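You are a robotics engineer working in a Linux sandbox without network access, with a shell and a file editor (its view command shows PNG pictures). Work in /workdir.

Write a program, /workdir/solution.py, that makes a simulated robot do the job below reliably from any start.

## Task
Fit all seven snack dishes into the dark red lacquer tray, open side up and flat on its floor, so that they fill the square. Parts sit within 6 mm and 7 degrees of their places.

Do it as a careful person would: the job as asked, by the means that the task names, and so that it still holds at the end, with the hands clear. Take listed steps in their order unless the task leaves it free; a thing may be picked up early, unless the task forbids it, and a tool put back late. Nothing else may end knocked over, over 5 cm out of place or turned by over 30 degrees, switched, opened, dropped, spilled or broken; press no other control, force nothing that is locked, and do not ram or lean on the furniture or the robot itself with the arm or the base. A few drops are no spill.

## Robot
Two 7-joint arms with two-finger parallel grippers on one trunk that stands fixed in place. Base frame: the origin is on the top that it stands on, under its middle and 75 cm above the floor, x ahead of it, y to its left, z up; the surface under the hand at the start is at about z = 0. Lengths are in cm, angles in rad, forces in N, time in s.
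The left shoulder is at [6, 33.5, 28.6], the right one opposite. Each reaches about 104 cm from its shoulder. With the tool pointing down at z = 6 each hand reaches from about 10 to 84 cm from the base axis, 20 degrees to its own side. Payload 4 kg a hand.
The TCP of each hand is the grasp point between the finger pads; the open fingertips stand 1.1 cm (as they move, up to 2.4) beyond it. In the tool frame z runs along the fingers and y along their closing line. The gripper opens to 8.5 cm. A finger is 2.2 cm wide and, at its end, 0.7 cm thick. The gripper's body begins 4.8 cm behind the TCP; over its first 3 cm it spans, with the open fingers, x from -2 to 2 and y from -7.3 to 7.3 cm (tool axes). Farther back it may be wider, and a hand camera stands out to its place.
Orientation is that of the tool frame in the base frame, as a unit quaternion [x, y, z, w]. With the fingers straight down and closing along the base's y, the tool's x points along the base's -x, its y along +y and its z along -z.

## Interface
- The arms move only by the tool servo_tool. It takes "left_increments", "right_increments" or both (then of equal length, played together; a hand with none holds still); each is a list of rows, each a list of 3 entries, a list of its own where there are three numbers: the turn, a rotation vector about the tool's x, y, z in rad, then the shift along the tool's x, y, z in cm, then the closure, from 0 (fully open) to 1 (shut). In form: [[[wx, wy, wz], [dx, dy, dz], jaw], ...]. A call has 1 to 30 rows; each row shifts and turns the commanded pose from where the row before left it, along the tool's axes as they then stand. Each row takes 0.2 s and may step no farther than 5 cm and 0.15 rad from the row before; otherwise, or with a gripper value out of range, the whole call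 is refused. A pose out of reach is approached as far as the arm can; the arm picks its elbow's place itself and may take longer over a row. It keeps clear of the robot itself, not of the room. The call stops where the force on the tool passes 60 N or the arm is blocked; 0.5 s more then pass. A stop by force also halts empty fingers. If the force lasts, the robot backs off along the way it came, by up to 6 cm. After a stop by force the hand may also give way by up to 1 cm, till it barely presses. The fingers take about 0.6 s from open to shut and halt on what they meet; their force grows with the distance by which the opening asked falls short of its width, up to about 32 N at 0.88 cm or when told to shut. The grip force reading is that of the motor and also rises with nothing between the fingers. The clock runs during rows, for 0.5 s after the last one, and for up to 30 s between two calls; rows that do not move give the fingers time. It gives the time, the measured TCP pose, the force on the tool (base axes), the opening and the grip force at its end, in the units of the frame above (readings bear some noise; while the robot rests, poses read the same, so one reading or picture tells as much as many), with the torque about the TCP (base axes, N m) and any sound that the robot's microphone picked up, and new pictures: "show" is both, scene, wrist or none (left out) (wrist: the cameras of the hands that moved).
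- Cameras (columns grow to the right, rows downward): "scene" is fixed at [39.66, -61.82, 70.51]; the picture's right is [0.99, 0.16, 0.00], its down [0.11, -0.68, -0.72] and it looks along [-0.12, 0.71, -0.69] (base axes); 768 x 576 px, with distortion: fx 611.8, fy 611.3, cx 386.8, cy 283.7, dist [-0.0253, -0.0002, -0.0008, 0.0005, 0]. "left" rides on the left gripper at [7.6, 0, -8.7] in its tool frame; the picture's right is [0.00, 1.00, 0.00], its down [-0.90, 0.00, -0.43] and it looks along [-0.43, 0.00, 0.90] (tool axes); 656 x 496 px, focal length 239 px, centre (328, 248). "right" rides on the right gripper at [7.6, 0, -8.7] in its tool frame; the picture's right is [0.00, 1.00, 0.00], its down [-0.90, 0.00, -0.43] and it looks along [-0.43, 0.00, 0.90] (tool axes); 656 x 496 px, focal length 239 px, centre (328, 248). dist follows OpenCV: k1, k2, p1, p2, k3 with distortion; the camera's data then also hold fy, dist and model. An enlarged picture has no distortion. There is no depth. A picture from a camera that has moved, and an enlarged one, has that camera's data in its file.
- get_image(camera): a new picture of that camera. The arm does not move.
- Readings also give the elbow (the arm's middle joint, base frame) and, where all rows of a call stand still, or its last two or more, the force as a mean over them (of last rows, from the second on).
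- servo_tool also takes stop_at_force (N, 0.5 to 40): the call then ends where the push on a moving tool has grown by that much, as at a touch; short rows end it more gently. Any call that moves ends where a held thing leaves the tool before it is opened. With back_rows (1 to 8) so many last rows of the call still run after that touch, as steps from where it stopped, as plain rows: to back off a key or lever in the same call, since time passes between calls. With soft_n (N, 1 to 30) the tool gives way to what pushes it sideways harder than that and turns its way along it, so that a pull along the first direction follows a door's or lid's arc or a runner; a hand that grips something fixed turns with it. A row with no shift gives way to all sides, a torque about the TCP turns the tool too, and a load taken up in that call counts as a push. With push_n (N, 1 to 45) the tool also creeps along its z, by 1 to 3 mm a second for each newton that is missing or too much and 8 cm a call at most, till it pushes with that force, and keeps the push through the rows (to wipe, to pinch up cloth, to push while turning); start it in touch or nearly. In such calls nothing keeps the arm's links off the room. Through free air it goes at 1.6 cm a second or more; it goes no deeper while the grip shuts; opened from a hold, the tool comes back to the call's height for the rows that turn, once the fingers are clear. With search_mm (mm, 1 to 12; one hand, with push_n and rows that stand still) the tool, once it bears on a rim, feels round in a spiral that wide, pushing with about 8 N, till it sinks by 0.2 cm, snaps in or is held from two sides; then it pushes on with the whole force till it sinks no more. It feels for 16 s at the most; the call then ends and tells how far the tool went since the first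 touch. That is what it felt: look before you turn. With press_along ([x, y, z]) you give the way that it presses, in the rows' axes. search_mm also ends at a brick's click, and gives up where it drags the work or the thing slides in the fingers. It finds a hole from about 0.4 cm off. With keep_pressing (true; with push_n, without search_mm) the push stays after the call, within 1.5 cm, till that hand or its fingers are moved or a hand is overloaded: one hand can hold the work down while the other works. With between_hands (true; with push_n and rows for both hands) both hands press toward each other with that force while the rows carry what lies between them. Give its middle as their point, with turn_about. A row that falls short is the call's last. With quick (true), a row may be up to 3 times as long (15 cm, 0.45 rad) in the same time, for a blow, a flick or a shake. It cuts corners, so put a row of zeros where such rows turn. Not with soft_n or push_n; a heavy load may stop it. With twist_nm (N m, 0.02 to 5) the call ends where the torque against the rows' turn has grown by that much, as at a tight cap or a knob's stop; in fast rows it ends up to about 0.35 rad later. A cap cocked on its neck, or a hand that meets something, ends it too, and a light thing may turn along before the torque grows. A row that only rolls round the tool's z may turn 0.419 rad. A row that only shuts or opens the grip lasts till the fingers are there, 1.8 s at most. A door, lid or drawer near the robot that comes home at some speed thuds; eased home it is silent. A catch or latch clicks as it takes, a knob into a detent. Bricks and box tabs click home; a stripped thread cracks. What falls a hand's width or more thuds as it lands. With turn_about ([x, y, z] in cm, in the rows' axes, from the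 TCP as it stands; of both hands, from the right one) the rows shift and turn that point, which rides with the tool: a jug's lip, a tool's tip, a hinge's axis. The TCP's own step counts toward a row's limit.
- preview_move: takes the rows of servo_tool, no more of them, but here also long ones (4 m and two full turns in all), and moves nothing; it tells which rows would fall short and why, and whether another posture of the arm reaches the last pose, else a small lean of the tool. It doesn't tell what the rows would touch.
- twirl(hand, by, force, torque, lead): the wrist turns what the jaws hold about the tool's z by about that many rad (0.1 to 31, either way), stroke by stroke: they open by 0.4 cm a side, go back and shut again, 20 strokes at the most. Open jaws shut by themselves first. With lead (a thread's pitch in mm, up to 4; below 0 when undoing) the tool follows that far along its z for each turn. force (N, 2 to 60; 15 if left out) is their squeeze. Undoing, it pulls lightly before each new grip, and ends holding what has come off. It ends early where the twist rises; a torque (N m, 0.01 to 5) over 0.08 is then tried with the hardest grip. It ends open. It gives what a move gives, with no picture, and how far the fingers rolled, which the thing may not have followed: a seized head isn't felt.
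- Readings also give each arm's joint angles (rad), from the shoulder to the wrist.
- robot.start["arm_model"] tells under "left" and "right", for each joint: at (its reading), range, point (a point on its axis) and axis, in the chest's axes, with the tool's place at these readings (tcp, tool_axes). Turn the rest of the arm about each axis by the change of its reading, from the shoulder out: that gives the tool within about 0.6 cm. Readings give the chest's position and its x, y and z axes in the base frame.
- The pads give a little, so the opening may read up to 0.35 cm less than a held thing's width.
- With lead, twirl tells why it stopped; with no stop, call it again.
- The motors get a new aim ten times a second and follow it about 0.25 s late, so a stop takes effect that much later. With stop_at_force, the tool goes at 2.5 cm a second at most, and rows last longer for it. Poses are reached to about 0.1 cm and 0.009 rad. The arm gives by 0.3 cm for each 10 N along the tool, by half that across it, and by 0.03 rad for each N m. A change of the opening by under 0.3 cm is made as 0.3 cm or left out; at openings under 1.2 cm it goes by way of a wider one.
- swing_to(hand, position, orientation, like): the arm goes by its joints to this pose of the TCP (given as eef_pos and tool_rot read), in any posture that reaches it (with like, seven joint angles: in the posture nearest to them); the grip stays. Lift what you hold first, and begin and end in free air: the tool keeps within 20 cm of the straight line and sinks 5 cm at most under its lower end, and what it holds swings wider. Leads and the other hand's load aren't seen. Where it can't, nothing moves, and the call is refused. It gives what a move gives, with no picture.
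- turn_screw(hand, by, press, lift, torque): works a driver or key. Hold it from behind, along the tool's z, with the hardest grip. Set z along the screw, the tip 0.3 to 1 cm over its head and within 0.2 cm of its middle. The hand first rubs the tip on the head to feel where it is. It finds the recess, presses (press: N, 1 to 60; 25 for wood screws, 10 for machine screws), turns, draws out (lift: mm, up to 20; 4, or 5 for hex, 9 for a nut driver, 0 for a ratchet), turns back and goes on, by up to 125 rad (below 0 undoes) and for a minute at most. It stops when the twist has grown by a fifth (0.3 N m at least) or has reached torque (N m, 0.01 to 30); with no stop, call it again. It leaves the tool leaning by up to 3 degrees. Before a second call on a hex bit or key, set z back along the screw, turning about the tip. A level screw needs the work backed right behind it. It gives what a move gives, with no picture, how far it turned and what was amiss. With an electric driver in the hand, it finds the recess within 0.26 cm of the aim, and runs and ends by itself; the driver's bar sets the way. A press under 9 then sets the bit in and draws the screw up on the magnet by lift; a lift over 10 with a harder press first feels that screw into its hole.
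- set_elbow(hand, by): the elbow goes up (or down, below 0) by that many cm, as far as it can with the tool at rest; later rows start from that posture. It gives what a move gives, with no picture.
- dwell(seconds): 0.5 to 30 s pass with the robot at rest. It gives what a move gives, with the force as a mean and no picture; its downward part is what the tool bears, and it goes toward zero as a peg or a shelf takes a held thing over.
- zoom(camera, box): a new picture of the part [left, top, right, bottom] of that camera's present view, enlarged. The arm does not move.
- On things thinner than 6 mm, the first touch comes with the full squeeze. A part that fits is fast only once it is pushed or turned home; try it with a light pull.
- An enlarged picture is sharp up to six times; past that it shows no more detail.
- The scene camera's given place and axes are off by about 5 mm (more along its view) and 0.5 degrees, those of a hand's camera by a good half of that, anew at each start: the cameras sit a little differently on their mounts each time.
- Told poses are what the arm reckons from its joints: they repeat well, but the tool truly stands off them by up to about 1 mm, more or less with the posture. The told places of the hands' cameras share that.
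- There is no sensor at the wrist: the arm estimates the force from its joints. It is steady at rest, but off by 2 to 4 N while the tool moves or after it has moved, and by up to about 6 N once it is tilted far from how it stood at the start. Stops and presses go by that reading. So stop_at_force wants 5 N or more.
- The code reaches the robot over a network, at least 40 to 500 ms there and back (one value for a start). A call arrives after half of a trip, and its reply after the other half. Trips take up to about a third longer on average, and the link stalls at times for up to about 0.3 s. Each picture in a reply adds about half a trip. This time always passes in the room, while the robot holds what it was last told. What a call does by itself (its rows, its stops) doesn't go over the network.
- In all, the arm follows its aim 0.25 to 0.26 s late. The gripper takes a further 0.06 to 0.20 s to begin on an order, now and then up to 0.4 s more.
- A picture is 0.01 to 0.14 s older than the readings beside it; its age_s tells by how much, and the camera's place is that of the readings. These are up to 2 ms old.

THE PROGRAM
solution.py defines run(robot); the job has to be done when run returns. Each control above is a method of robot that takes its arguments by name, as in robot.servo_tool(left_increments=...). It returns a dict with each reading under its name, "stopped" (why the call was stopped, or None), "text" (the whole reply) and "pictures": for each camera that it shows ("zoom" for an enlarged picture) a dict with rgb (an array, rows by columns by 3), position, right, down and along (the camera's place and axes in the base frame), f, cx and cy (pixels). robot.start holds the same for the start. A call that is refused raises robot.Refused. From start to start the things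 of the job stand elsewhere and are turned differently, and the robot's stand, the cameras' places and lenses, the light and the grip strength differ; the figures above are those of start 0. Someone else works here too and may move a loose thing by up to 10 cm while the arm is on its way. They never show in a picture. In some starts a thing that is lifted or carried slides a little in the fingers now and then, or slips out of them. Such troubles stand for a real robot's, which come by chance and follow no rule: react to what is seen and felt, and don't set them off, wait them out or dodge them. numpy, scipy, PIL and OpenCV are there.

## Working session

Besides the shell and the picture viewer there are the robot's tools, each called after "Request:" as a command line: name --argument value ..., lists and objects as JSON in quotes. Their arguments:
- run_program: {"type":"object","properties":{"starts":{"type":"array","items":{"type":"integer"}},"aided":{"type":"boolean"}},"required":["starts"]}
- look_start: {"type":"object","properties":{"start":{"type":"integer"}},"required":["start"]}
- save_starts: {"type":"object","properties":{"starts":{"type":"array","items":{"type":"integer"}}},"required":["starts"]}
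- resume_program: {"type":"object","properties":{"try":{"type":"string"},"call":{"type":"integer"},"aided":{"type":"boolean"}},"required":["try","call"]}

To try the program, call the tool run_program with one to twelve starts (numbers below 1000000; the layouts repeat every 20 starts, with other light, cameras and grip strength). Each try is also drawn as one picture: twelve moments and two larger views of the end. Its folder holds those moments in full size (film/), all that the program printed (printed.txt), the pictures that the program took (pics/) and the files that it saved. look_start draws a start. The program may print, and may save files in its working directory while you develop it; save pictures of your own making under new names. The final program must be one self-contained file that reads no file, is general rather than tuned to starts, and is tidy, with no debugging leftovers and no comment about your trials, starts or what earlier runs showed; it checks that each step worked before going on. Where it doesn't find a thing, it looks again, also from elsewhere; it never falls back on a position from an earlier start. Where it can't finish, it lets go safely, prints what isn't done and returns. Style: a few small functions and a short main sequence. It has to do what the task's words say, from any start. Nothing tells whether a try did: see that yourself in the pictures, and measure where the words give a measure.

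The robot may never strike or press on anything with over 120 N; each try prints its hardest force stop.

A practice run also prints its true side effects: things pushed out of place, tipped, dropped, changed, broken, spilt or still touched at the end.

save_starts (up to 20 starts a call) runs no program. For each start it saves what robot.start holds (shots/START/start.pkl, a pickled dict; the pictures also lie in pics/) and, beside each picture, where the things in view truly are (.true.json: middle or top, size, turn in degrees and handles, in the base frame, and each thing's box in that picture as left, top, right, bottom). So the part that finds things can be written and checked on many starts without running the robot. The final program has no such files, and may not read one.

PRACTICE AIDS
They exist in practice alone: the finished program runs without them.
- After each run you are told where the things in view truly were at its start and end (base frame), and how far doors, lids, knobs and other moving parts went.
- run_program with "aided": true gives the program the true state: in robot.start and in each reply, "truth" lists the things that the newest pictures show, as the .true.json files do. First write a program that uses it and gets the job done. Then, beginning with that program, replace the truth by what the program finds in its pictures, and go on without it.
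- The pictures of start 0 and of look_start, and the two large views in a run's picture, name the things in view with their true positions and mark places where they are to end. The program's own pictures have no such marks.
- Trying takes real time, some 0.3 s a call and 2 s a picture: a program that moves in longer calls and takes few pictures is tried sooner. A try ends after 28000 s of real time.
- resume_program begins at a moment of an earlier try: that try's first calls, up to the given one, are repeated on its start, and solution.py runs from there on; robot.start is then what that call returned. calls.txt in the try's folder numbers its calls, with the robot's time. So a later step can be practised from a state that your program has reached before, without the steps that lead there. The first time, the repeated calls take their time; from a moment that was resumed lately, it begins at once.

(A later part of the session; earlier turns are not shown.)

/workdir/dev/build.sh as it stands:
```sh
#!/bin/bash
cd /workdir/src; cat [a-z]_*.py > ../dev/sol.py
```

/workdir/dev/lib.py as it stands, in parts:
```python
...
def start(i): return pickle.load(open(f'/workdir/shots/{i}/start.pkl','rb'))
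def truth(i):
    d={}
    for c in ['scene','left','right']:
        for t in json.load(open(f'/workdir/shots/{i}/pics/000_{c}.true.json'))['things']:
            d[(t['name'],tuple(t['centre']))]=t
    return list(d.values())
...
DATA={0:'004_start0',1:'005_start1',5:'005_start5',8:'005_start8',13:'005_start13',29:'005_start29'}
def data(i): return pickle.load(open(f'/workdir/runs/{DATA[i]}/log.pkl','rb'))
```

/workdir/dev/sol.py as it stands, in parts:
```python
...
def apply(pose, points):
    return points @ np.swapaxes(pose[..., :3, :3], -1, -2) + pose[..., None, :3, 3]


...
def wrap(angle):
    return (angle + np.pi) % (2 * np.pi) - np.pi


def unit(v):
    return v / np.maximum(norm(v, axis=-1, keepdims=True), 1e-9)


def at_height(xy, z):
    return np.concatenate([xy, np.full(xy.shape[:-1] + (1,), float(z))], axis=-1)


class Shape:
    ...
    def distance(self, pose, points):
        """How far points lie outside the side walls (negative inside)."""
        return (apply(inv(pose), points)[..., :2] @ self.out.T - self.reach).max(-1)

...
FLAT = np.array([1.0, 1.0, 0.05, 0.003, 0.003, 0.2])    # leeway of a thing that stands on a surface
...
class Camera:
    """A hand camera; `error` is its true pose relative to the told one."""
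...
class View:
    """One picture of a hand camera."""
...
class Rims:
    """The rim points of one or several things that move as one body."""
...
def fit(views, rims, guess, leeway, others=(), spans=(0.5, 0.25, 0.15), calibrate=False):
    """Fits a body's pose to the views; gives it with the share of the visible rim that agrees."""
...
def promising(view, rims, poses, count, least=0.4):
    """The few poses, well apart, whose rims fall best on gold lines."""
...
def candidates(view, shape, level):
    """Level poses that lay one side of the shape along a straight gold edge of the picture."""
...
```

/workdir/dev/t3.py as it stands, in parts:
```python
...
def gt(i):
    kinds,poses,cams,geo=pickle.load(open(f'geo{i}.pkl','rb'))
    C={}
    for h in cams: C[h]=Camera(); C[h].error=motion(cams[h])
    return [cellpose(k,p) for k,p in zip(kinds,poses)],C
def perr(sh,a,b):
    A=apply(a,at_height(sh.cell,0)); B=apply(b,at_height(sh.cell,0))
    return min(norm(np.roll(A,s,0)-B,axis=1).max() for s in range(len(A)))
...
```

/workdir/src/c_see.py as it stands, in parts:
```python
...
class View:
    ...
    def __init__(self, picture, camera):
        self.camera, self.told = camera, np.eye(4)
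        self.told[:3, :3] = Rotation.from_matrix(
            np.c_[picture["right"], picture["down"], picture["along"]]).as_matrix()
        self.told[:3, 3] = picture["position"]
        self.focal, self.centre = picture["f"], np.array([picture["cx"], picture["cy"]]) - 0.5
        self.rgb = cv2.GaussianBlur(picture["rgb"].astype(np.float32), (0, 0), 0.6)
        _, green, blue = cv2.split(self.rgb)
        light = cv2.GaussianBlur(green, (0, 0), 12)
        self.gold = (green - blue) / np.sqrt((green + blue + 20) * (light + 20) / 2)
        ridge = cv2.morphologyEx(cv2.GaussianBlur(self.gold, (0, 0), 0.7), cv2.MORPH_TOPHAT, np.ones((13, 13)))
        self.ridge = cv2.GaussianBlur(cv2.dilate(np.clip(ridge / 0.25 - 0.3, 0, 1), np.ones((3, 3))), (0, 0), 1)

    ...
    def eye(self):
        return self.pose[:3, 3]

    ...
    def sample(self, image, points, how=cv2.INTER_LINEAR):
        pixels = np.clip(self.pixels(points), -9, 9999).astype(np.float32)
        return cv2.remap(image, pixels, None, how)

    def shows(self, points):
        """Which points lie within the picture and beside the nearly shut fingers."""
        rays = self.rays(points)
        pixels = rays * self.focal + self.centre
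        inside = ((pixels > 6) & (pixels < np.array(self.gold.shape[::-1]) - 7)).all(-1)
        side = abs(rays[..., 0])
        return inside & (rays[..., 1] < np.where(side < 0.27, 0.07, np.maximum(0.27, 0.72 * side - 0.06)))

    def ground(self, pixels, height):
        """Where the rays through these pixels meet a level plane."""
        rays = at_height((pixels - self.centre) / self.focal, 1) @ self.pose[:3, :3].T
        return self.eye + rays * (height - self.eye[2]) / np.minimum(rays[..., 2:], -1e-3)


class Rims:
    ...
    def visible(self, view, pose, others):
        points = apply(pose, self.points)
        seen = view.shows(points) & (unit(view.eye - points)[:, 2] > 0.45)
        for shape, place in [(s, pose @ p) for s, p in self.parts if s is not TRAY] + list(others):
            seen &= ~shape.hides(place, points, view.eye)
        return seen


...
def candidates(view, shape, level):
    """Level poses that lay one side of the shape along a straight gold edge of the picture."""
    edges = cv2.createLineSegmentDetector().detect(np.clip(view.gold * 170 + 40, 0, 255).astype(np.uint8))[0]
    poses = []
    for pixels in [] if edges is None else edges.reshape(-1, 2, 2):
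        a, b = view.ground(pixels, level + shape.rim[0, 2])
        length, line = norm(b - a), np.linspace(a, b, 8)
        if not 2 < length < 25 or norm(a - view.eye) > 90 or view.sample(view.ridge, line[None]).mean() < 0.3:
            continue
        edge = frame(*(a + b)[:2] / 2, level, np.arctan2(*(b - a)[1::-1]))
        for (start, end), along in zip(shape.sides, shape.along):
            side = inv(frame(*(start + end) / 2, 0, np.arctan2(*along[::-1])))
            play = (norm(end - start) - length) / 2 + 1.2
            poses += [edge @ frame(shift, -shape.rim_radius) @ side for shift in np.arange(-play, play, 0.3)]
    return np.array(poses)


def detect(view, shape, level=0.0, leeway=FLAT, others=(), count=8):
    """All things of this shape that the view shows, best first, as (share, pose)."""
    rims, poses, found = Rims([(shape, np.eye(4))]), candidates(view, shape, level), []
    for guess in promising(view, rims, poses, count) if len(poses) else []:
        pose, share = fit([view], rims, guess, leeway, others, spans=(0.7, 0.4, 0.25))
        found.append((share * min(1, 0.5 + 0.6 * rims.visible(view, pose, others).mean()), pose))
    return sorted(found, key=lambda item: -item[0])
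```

View /workdir/dev/m.png

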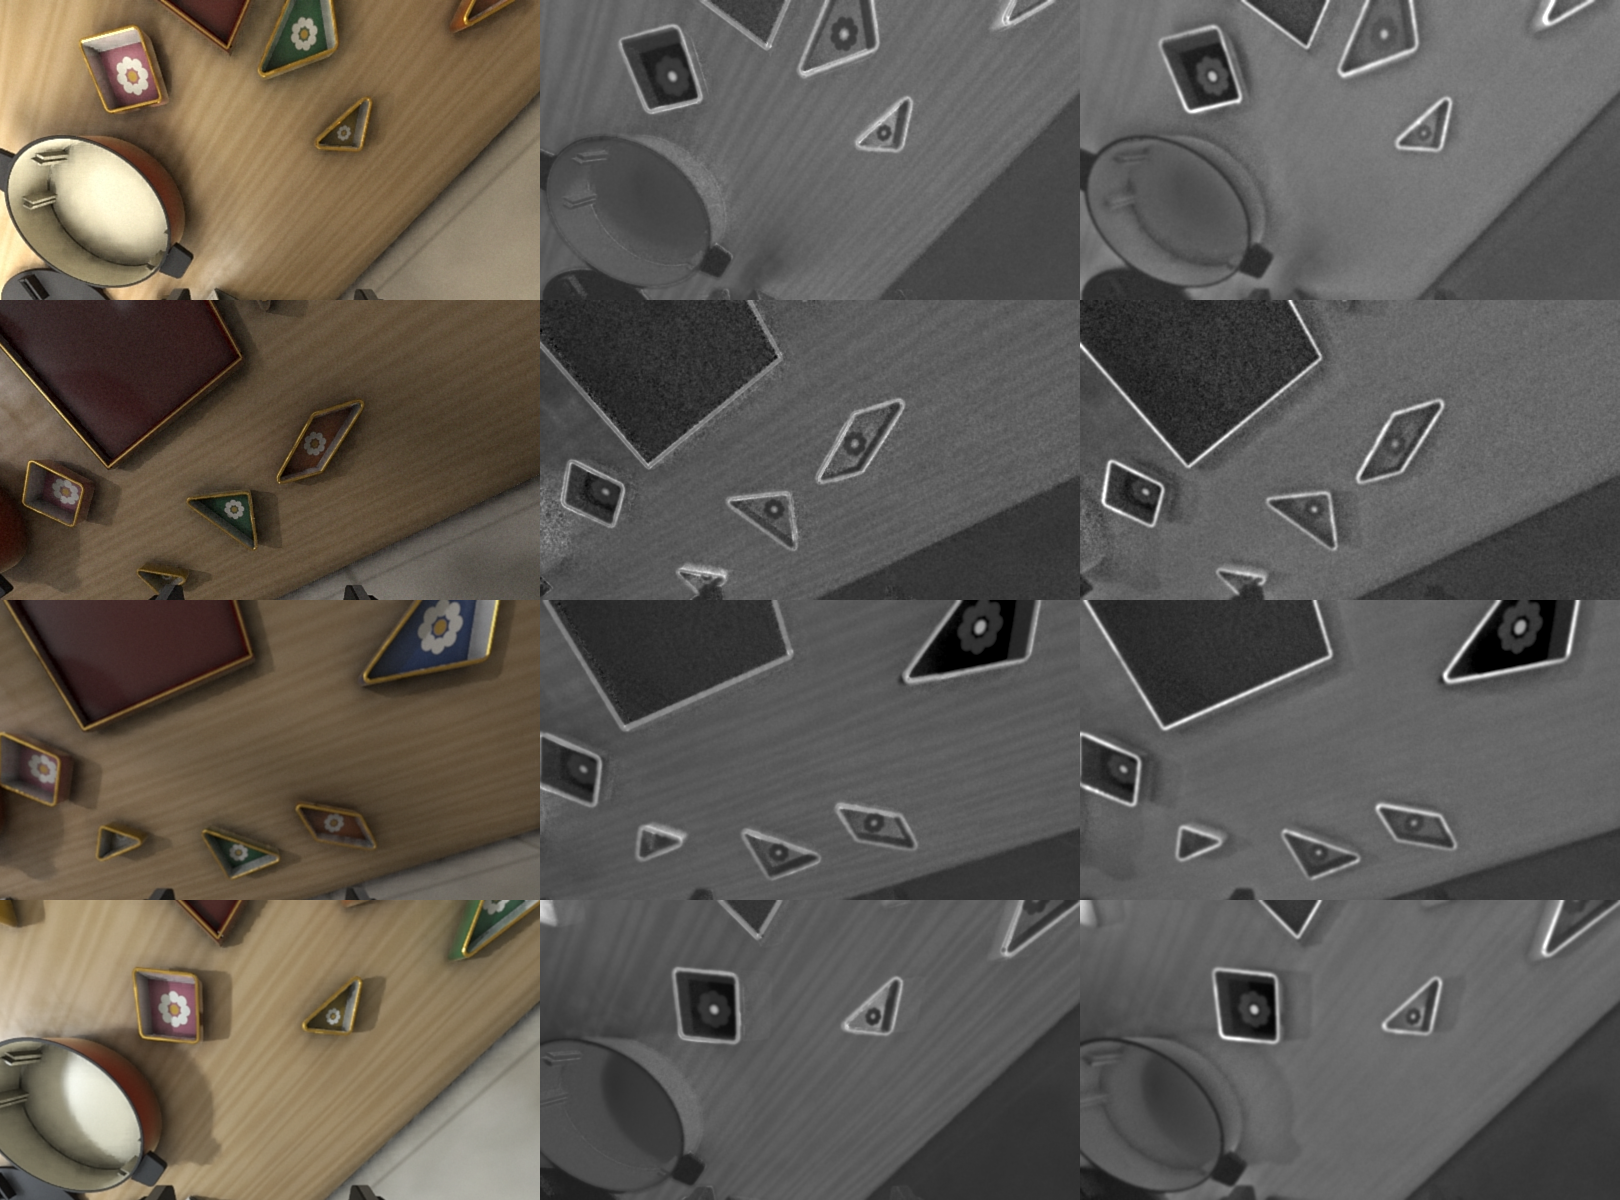

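```bash
cd /workdir/src; python - <<'E'
s=open('a_head.py').read()
s+='''FLOOR_HUES = {"large": -2.0, "medium": 2.55, "small": 1.3, "square": -0.3, "slanted": 0.62, "tray": 0.0}
'''
open('a_head.py','w').write(s)
s=open('c_see.py').read()
s=s.replace('''def detect(view''','''def right_colour(view, shape, pose):
    """Whether the floor that shows through the opening has the colour of this shape."""
    opening = at_height(np.mgrid[-12:12:0.3, -12:12:0.3].reshape(2, -1).T, shape.height)
    opening = opening[shape.distance(np.eye(4), opening) < -0.55]
    rays = opening - apply(inv(pose), view.eye[None])
    floor = opening + rays * (0.45 - shape.height) / rays[:, 2:]
    floor = apply(pose, floor[shape.distance(np.eye(4), floor) < -0.6])
    floor = floor[view.shows(floor)]
    if len(floor) < 4:
        return False
    rgb = view.sample(view.rgb, floor[None])[0] + 4
    glaze = rgb[rgb[:, 2] <= np.median(rgb[:, 2])]
    red, yellow = np.median(np.log(glaze[:, :2] / glaze[:, 1:]), axis=0) - [0.04, 0.08]
    return np.hypot(red, yellow) > 0.1 and abs(wrap(np.arctan2(yellow, red) - FLOOR_HUES[shape.name])) < 0.5


def detect(view''')
s=s.replace('''        found.append((share * min(1, 0.5 + 0.6 * rims.visible(view, pose, others).mean()), pose))''','''        if right_colour(view, shape, pose):
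            found.append((share * min(1, 0.5 + 0.6 * rims.visible(view, pose, others).mean()), pose))''')
open('c_see.py','w').write(s)
E
../dev/build.sh; cd ../dev; python t3.py
```

```text
0 time/view 0.37 n 34 err [0.07 0.24 0.51]
  worst true [('0', 'medium', 'survey', '0.72'), ('0', 'slanted', 'cal', '0.58'), ('0', 'small', 'cal', '0.64'), ('0', 'small', 'survey', '0.63'), ('0', 'small', 'survey', '0.99'), ('0', 'square', 'cal', '0.77')]
  best false [('0.82', 'large', 'cal', '[40.0, 15.0]'), ('0.8', 'large', 'survey', '[41.0, 15.0]'), ('0.79', 'small', 'low', '[57.0, -14.0]'), ('0.77', 'large', 'cal', '[40.0, 15.0]'), ('0.76', 'medium', 'low', '[47.0, -8.0]')]
1 time/view 0.31 n 36 err [0.06 0.19 0.36]
  worst true [('0', 'medium', 'survey', '0.63'), ('0', 'small', 'cal', '0.58'), ('0', 'small', 'cal', '0.73'), ('0', 'small', 'cal', '0.74'), ('0', 'tray', 'survey', '0.85'), ('0.82', 'small', 'survey', '0.99')]
  best false [('0.81', 'medium', 'low', '[55.0, -0.0]'), ('0.79', 'medium', 'low', '[54.0, -1.0]'), ('0.78', 'square', 'low', '[39.0, -11.0]'), ('0.78', 'square', 'low', '[39.0, -11.0]'), ('0.77', 'medium', 'survey', '[55.0, -1.0]')]
5 time/view 0.37 n 38 err [0.06 0.13 0.35]
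  worst true [('0', 'medium', 'survey', '0.63'), ('0', 'small', 'cal', '0.6'), ('0', 'small', 'survey', '0.79'), ('0', 'tray', 'survey', '0.85'), ('0.88', 'slanted', 'survey', '0.8'), ('0.95', 'slanted', 'cal', '0.65')]
  best false [('0.79', 'small', 'low', '[12.0, -9.0]'), ('0.76', 'medium', 'hover', '[56.0, -3.0]'), ('0.75', 'large', 'hover', '[30.0, 16.0]'), ('0.72', 'square', 'hover', '[39.0, 4.0]'), ('0.72', 'square', 'hover', '[39.0, 4.0]')]
8 time/view 0.3 n 43 err [0.06 0.13 0.24]
  worst true [('0', 'large', 'survey', '0.55'), ('0', 'large', 'survey', '0.96'), ('0', 'slanted', 'survey', '0.7'), ('0', 'small', 'cal', '0.68'), ('0', 'small', 'low', '0.64'), ('0', 'square', 'cal', '0.76')]
  best false [('0.74', 'small', 'low', '[47.0, -19.0]'), ('0.73', 'large', 'survey', '[24.0, 30.0]'), ('0.73', 'large', 'hover', '[58.0, 18.0]'), ('0.72', 'large', 'low', '[58.0, 18.0]'), ('0.71', 'large', 'cal', '[24.0, 30.0]')]
13 time/view 0.27 n 29 err [0.05 0.14 0.21]
  worst true [('0', 'small', 'cal', '0.66'), ('0', 'small', 'cal', '0.66'), ('0', 'tray', 'survey', '0.83'), ('0.93', 'small', 'hover', '0.94'), ('0.94', 'large', 'cal', '0.74'), ('0.94', 'small', 'cal', '0.62')]
  best false [('0.82', 'large', 'cal', '[23.0, 28.0]'), ('0.74', 'large', 'low', '[44.0, 38.0]'), ('0.73', 'small', 'cal', '[52.0, -10.0]'), ('0.72', 'medium', 'survey', '[62.0, 6.0]'), ('0.72', 'medium', 'survey', '[62.0, 6.0]')]
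29 time/view 0.3 n 31 err [0.06 0.17 0.4 ]
  worst true [('0', 'medium', 'cal', '0.6'), ('0', 'medium', 'survey', '0.55'), ('0', 'slanted', 'survey', '0.64'), ('0', 'small', 'cal', '0.67'), ('0', 'tray', 'survey', '0.84'), ('0.75', 'square', 'hover', '0.75')]
  best false [('0.81', 'large', 'survey', '[23.0, 25.0]'), ('0.81', 'large', 'cal', '[23.0, 24.0]'), ('0.79', 'large', 'low', '[50.0, 28.0]'), ('0.77', 'square', 'hover', '[37.0, -9.0]'), ('0.77', 'square', 'hover', '[37.0, -9.0]')]
```

```bash
cd /workdir/dev; cat > t6.py <<'E'
from t3 import *
ims=[]
for i,nm in [(0,'small'),(8,'large'),(1,'tray'),(13,'tray')]:
    G,C=gt(i); d=data(i)
    for e in d['log']:
        if e['name']!='survey': continue
        v=View(e['pic'],C[e['hand']])
        for g,q in G:
            R=Rims([(g,np.eye(4))])
            if g.name!=nm or R.visible(v,q,[]).mean()<.8 or unit(v.eye-q[:3,3])[2]<.8: continue
            if any(perr(g,p,q)<.7 for s,p in detect(v,g)): continue
            c=candidates(v,g,0); print(i,nm,len(c),min(perr(g,p,q) for p in c),[round(perr(g,p,q),1) for p in promising(v,R,c,8)],fit([v],R,q,FLAT)[1],right_colour(v,g,q))
            ims.append(np.hstack([v.rgb[:330,:,::-1],np.repeat(v.ridge[:330,:,None],3,2)*255]))
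cv2.imwrite('m.png',np.vstack(ims).astype(np.uint8))
E
python t6.py
```

```text
0 small 963 0.3136480972300068 [np.float64(45.9), np.float64(48.1), np.float64(44.9), np.float64(45.7), np.float64(45.2), np.float64(44.8), np.float64(45.1), np.float64(47.5)] 1.0 True
8 large 960 0.4434811189181048 [np.float64(37.7), np.float64(38.7), np.float64(35.6)] 1.0 True
1 tray 5380 0.31024444899096576 [] 1.0 True
13 tray 5528 0.4000397362016029 [] 0.9080459770114943 True
```

View /workdir/dev/m.png

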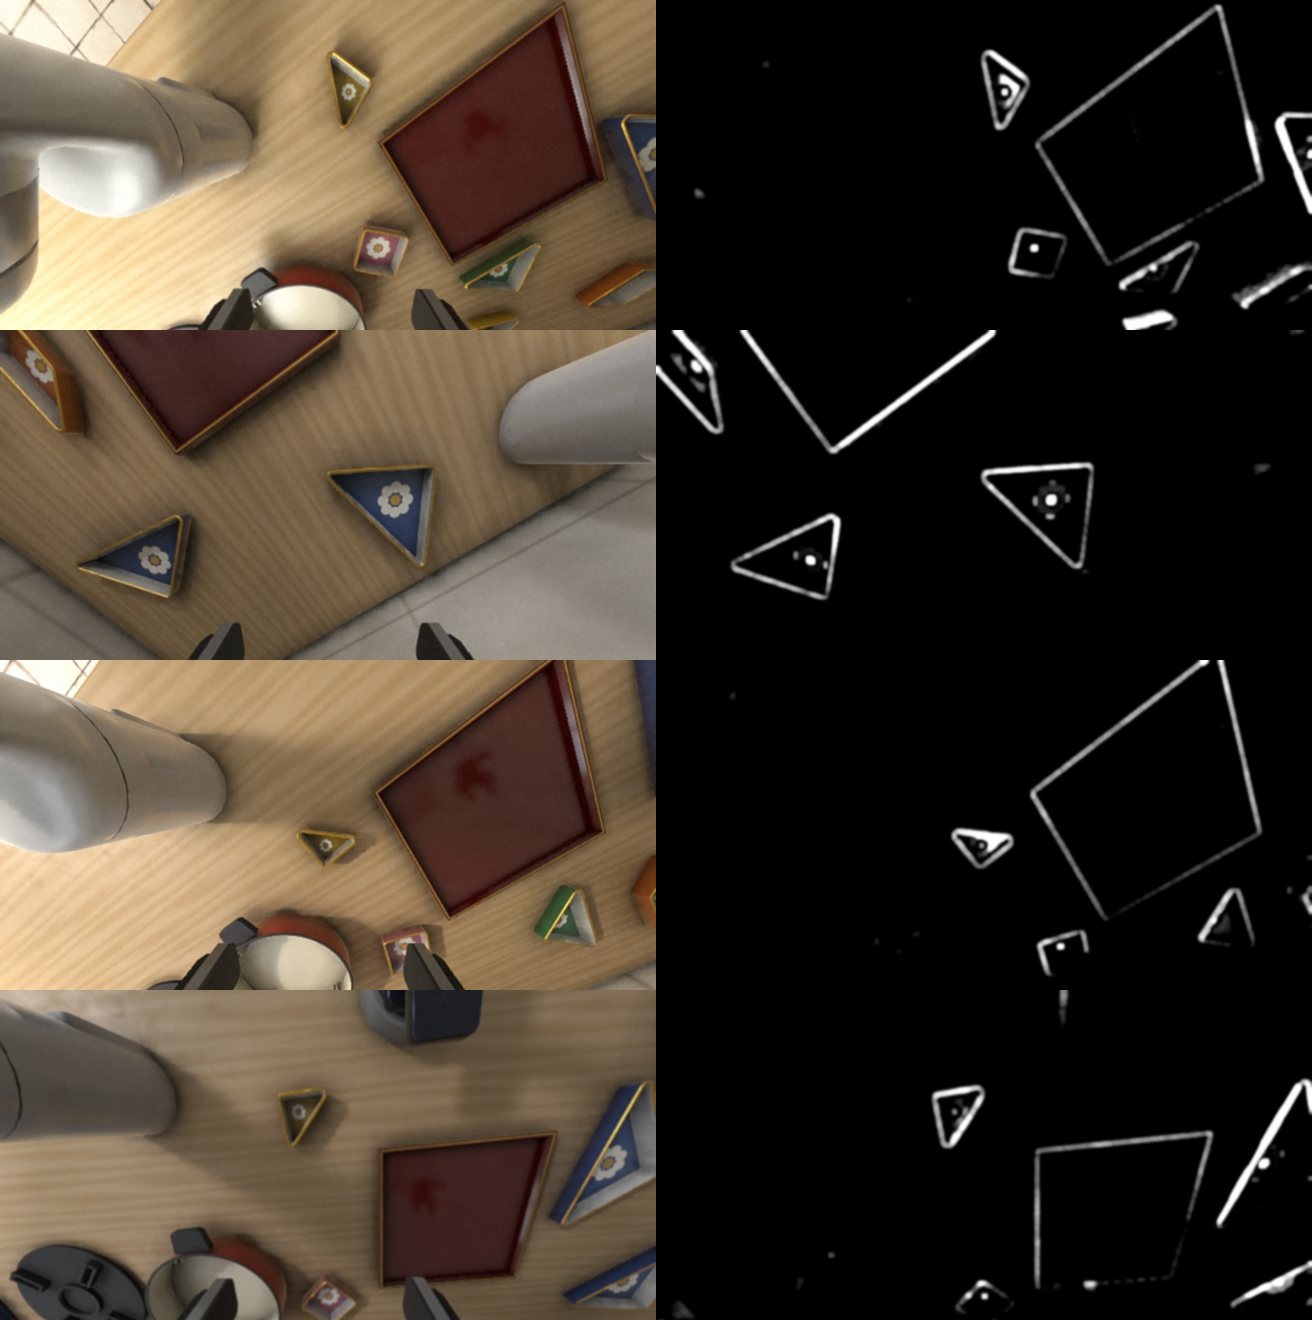

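```bash
cd /workdir/src; python - <<'E'
s=open('c_see.py').read()
s=s.replace("a, b = view.ground(pixels, level","b, a = view.ground(pixels, level")
s=s.replace("np.clip(ridge / 0.25 - 0.3, 0, 1)","np.clip(ridge / 0.13 - 0.55, 0, 1)")
s=s.replace("or norm(a - view.eye) > 90 or","or unit(view.eye - a)[2] < 0.5 or")
open('c_see.py','w').write(s)
E
../dev/build.sh; cd ../dev; python t3.py
```

```text
0 time/view 0.49 n 34 err [0.09 0.29 0.52]
  worst true [('0', 'small', 'cal', '0.64'), ('0.73', 'small', 'survey', '0.63'), ('0.81', 'slanted', 'survey', '0.7'), ('0.84', 'square', 'cal', '0.77'), ('0.84', 'square', 'cal', '0.79'), ('0.91', 'square', 'cal', '0.79')]
  best false [('0.82', 'large', 'cal', '[40.0, 15.0]'), ('0.8', 'large', 'survey', '[41.0, 15.0]'), ('0.79', 'small', 'low', '[57.0, -14.0]'), ('0.79', 'medium', 'low', '[47.0, -8.0]'), ('0.76', 'square', 'hover', '[37.0, -11.0]')]
1 time/view 0.44 n 36 err [0.07 0.22 0.66]
  worst true [('0.82', 'small', 'survey', '0.99'), ('0.85', 'small', 'survey', '0.75'), ('0.88', 'medium', 'cal', '0.72'), ('0.88', 'square', 'cal', '0.71'), ('0.94', 'medium', 'survey', '0.63'), ('0.94', 'small', 'cal', '0.73')]
  best false [('0.81', 'medium', 'low', '[55.0, -0.0]'), ('0.79', 'small', 'low', '[22.0, -24.0]'), ('0.79', 'medium', 'low', '[54.0, -1.0]'), ('0.78', 'square', 'low', '[39.0, -11.0]'), ('0.78', 'square', 'low', '[39.0, -11.0]')]
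5 time/view 0.52 n 38 err [0.06 0.14 0.35]
  worst true [('0', 'small', 'cal', '0.6'), ('0', 'small', 'survey', '0.79'), ('0.9', 'slanted', 'survey', '0.8'), ('0.95', 'slanted', 'cal', '0.65'), ('0.97', 'small', 'hover', '0.95'), ('0.97', 'small', 'hover', '0.96')]
  best false [('0.79', 'small', 'low', '[12.0, -9.0]'), ('0.76', 'medium', 'hover', '[56.0, -3.0]'), ('0.75', 'square', 'survey', '[39.0, -11.0]'), ('0.75', 'square', 'survey', '[39.0, -11.0]'), ('0.72', 'square', 'hover', '[39.0, 4.0]')]
8 time/view 0.46 n 43 err [0.06 0.17 0.29]
  worst true [('0', 'slanted', 'survey', '0.7'), ('0.7', 'small', 'low', '0.64'), ('0.82', 'small', 'cal', '0.68'), ('0.82', 'square', 'cal', '0.77'), ('0.84', 'medium', 'survey', '0.81'), ('0.84', 'square', 'cal', '0.76')]
  best false [('0.77', 'small', 'low', '[47.0, -19.0]'), ('0.76', 'square', 'hover', '[38.0, -8.0]'), ('0.76', 'square', 'hover', '[38.0, -8.0]'), ('0.76', 'square', 'hover', '[38.0, -8.0]'), ('0.76', 'square', 'hover', '[38.0, -8.0]')]
13 time/view 0.44 n 29 err [0.06 0.19 0.46]
  worst true [('0.88', 'small', 'cal', '0.66'), ('0.91', 'tray', 'survey', '0.83'), ('0.93', 'small', 'hover', '0.94'), ('0.94', 'large', 'cal', '0.74'), ('0.94', 'small', 'cal', '0.62'), ('0.97', 'small', 'cal', '0.66')]
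  best false [('0.83', 'large', 'survey', '[45.0, 38.0]'), ('0.83', 'large', 'survey', '[45.0, 38.0]'), ('0.82', 'medium', 'cal', '[61.0, 6.0]'), ('0.82', 'medium', 'cal', '[61.0, 6.0]'), ('0.82', 'large', 'cal', '[23.0, 28.0]')]
29 time/view 0.45 n 31 err [0.09 0.26 0.39]
  worst true [('0', 'medium', 'survey', '0.55'), ('0', 'slanted', 'survey', '0.64'), ('0.73', 'square', 'hover', '0.75'), ('0.88', 'small', 'cal', '0.67'), ('0.9', 'slanted', 'survey', '0.79'), ('0.96', 'medium', 'hover', '0.8')]
  best false [('0.81', 'large', 'survey', '[23.0, 25.0]'), ('0.81', 'large', 'survey', '[23.0, 25.0]'), ('0.81', 'large', 'cal', '[23.0, 24.0]'), ('0.81', 'large', 'cal', '[23.0, 24.0]'), ('0.79', 'large', 'low', '[50.0, 28.0]')]
```

```bash
cd /workdir/src; cat > d_room.py <<'E'


class Room:
    """Where the bare top has been seen. The walls stand at its far and left edges."""

    CELL, ORIGIN = 0.5, np.array([-20.0, -60.0])

    def __init__(self, posts):
        self.posts = np.array(posts)
        self.grid = at_height(np.moveaxis(np.mgrid[:240, :320], 0, -1) * self.CELL + self.ORIGIN, 0)
        self.seen, self.wood = np.zeros((2, 240, 320))
        self.low = np.zeros((240, 320), bool)
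        self.walls, self.space = np.zeros(2), self.seen

    def add(self, view, things=()):
        """Takes in a view; the top under and behind the known things counts as open."""
        shown = view.shows(self.grid) & (unit(view.eye - self.grid)[..., 2] > 0.4)
        rgb = view.sample(cv2.blur(view.rgb, (3, 3)), self.grid) + 4
        tint = np.log(rgb[..., :2] / rgb[..., 1:])
        warm = shown & (tint.sum(-1) > 0.36) & (abs(tint[..., 0] - tint[..., 1]) < 0.3)
        if warm.sum() < 500:
            return
        ratio = tint @ np.median(tint[warm], axis=0) / norm(np.median(tint[warm], axis=0)) ** 2
        self.seen += shown
        self.wood += warm & (ratio > 0.75) & (norm(tint - np.median(tint[warm], axis=0), axis=-1) < 0.17)
        for shape, pose in things:
            self.low |= shape.distance(pose, self.grid) < 1.5
        for axis in (0, 1):
            wood, seen = self.wood.sum(1 - axis), self.seen.sum(1 - axis)
            lines = np.flatnonzero((wood > 0.3 * seen) & (wood > 20))
            self.walls[axis] = self.ORIGIN[axis] + self.CELL * lines.max(initial=0)
        blocked = ((self.wood <= 0.15 * self.seen) & (self.seen > 0) & ~self.low).astype(np.uint8)
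        blocked = cv2.morphologyEx(blocked, cv2.MORPH_OPEN, cv2.getStructuringElement(cv2.MORPH_ELLIPSE, (11, 11)))
        self.space = cv2.distanceTransform(1 - blocked, cv2.DIST_L2, 5) * self.CELL

    def clearance(self, points):
        """Distance of points from the walls and the robot's posts and, low down, from things on the top."""
        xy = points[..., :2]
        cells = np.clip(np.round((xy - self.ORIGIN) / self.CELL).astype(int), 0, np.array(self.space.shape) - 1)
        clutter = np.where(points[..., 2] < CLUTTER_HEIGHT, self.space[cells[..., 0], cells[..., 1]] - 0.5, 99)
        posts = (norm(xy[..., None, :] - self.posts[:, :2], axis=-1) - self.posts[:, 2]).min(-1)
        return np.minimum(np.minimum((self.walls - xy).min(-1), posts), clutter)
E
echo 'CLUTTER_HEIGHT = 7.5            # other things on the top are lower than this' >> a_head.py
../dev/build.sh; cd ../dev; cat > t7.py <<'E'
from t3 import *
for i in range(20):
    s=start(i); R=Room([(0,0,5)])
    for c in ('left','right'): R.add(View(s['pictures'][c],Camera()))
    pot=[t['centre'][:2] for t in truth(i) if 'pot' in t['name']]
    print(i,R.walls,(R.walls-pot[0]).round(1) if pot else '',end=' | ')
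ims=[]
for i in DATA:
    G,C=gt(i); d=data(i); R=Room([(0,0,5)])
    for c in ('left','right'): R.add(View(d['start']['pictures'][c],Camera()))
    for e in d['log']:
        if e['name'] in('survey','cal'): R.add(View(e['pic'],C[e['hand']]),G)
    print(i,R.walls)
    im=np.dstack([R.wood/np.maximum(R.seen,1)*255]*3); im[R.seen==0]=(100,0,0); im[R.space==0,2]=160
    ims.append(cv2.resize(im,None,fx=1.5,fy=1.5))
cv2.imwrite('m.png',np.vstack([np.hstack(ims[:3]),np.hstack(ims[3:])]).astype(np.uint8))
E
python t7.py
```

```text
0 [74.5 44. ] [38.8 84.5] | 1 [73.5 44. ] [37.8 84.5] | 2 [63.5 44. ] [37.8 84.5] | 3 [74.  43.5] [38.3 84. ] | 4 [64.  43.5]  | 5 [73.  43.5] [37.3 84. ] | 6 [73.5 48. ] [37.8 83.5] | 7 [64. 44.] [38.3 84.5] | 8 [74.5 44. ] [38.8 84.5] | 9 [74. 44.] [38.3 84.5] | 10 [63. 43.]  | 11 [73.  43.5] [37.3 84. ] | 12 [68.5 54. ] [37.8 84.5] | 13 [73.5 53.5] [37.8 84. ] | 14 [72.5 43.5] [36.8 84. ] | 15 [68.5 43.5] [37.8 84. ] | 16 [62.5 33. ] [36.8 73.5] | 17 [74.5 73.5] [38.8 84. ] | 18 [73.5 43.5] [37.8 84. ] | 19 [68.5 44. ] [37.8 84.5] | 0 [74.  43.5]
1 [73.5 43.5]
5 [73.5 43.5]
8 [74.  43.5]
13 [73.5 53.5]
29 [73.5 43. ]
```

View /workdir/dev/m.png

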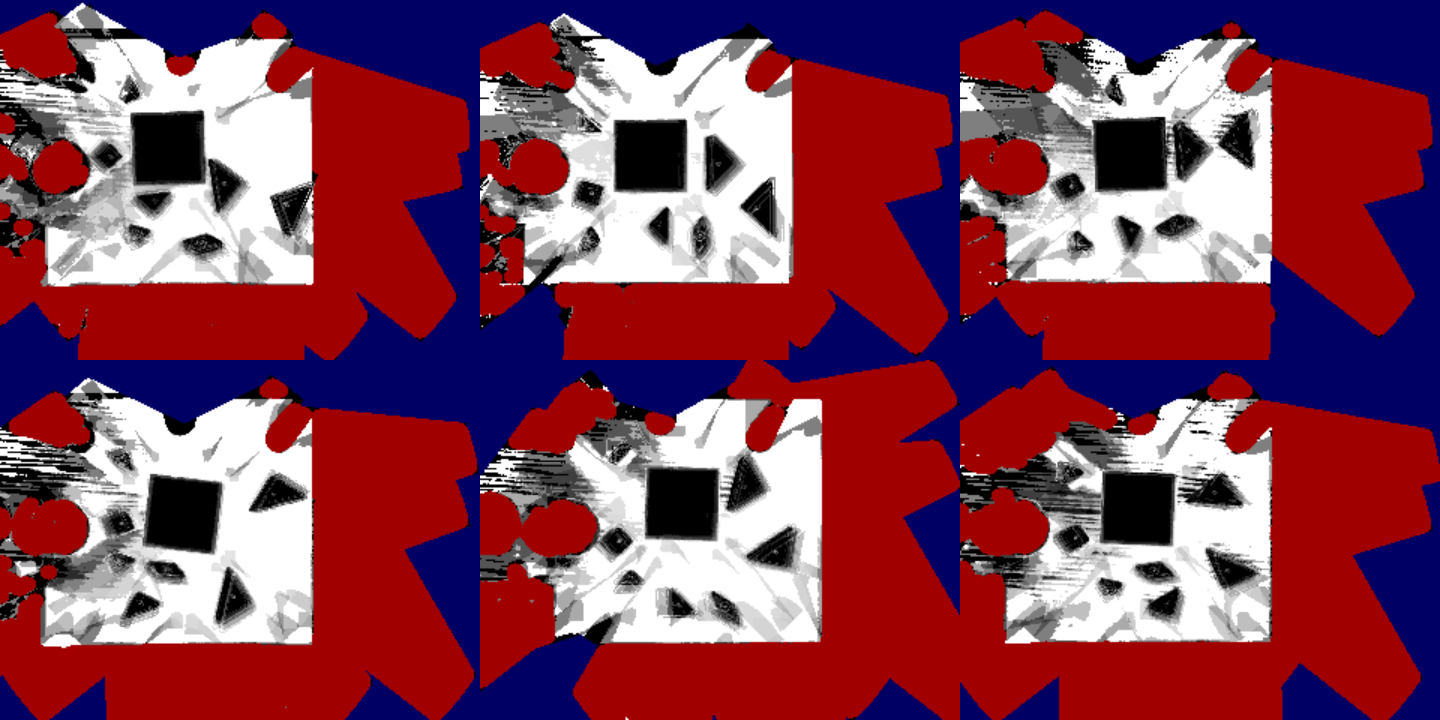

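```bash
cd /workdir/dev; cat > t8.py <<'E'
from t3 import *
rows=[]
for i in [16,10,17]:
    s=start(i); r=[]
    for c in ('left','right'):
        v=View(s['pictures'][c],Camera()); R=Room([(0,0,5)]); R.add(v)
        rgb=v.sample(cv2.blur(v.rgb,(3,3)),R.grid)+4; t=np.log(rgb[...,:2]/rgb[...,1:])
        r+=[rgb[...,::-1],np.dstack([R.wood*255,t[...,1]*500,t[...,0]*500])]
    rows.append(np.hstack(r))
cv2.imwrite('m.png',np.clip(np.vstack(rows),0,255).astype(np.uint8))
E
python t8.py
```

```text
(no output)
```

View /workdir/dev/m.png

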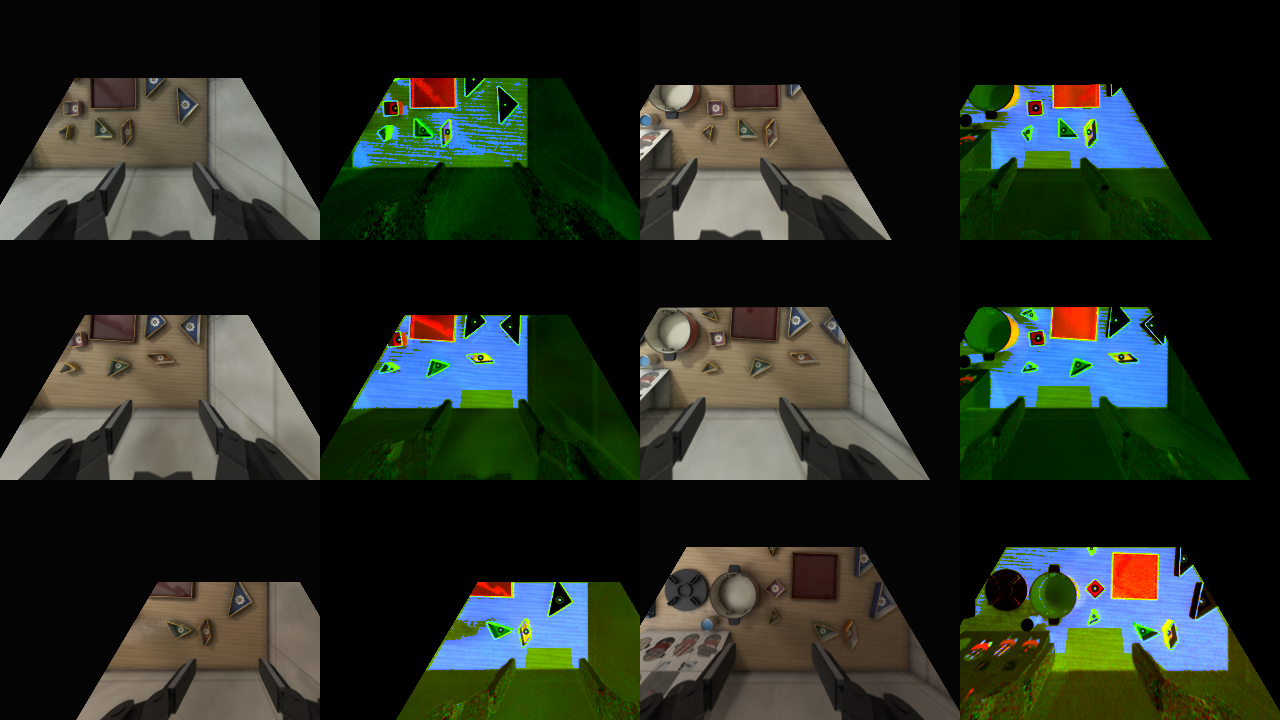

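```bash
cd /workdir/src; python - <<'E'
s=open('d_room.py').read()
a=s.index("        warm = shown"); b=s.index("        for shape, pose in things")
s=s[:a]+'''        warmth = tint.sum(-1)
        warm = shown & (tint.min(-1) > 0.03) & (abs(tint[..., 0] - tint[..., 1]) < 0.3)
        if warm.sum() < 500:
            return
        wood = np.median(tint[warm & (warmth >= np.median(warmth[warm]))], axis=0)
        self.seen += shown
        self.wood += warm & (warmth > 0.66 * wood.sum()) & (norm(tint - wood, axis=-1) < 0.55 * norm(wood))
'''+s[b:]
open('d_room.py','w').write(s)
E
../dev/build.sh; cd ../dev; python t7.py
```

```text
0 [74.5 44. ] [38.8 84.5] | 1 [74. 44.] [38.3 84.5] | 2 [63.5 44. ] [37.8 84.5] | 3 [74.  43.5] [38.3 84. ] | 4 [64. 44.]  | 5 [73.5 44. ] [37.8 84.5] | 6 [74.  48.5] [38.3 84. ] | 7 [64. 44.] [38.3 84.5] | 8 [74.5 44. ] [38.8 84.5] | 9 [74.5 44. ] [38.8 84.5] | 10 [63.5 43.5]  | 11 [73.  43.5] [37.3 84. ] | 12 [68.5 54. ] [37.8 84.5] | 13 [73.5 53.5] [37.8 84. ] | 14 [73.  43.5] [37.3 84. ] | 15 [69.  43.5] [38.3 84. ] | 16 [63.5 43. ] [37.8 83.5] | 17 [74.5 73.5] [38.8 84. ] | 18 [73.5 43.5] [37.8 84. ] | 19 [68.5 44. ] [37.8 84.5] | 0 [74. 44.]
1 [74.  43.5]
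5 [74.  43.5]
8 [74.  43.5]
13 [74.  53.5]
29 [73.5 43.5]
```

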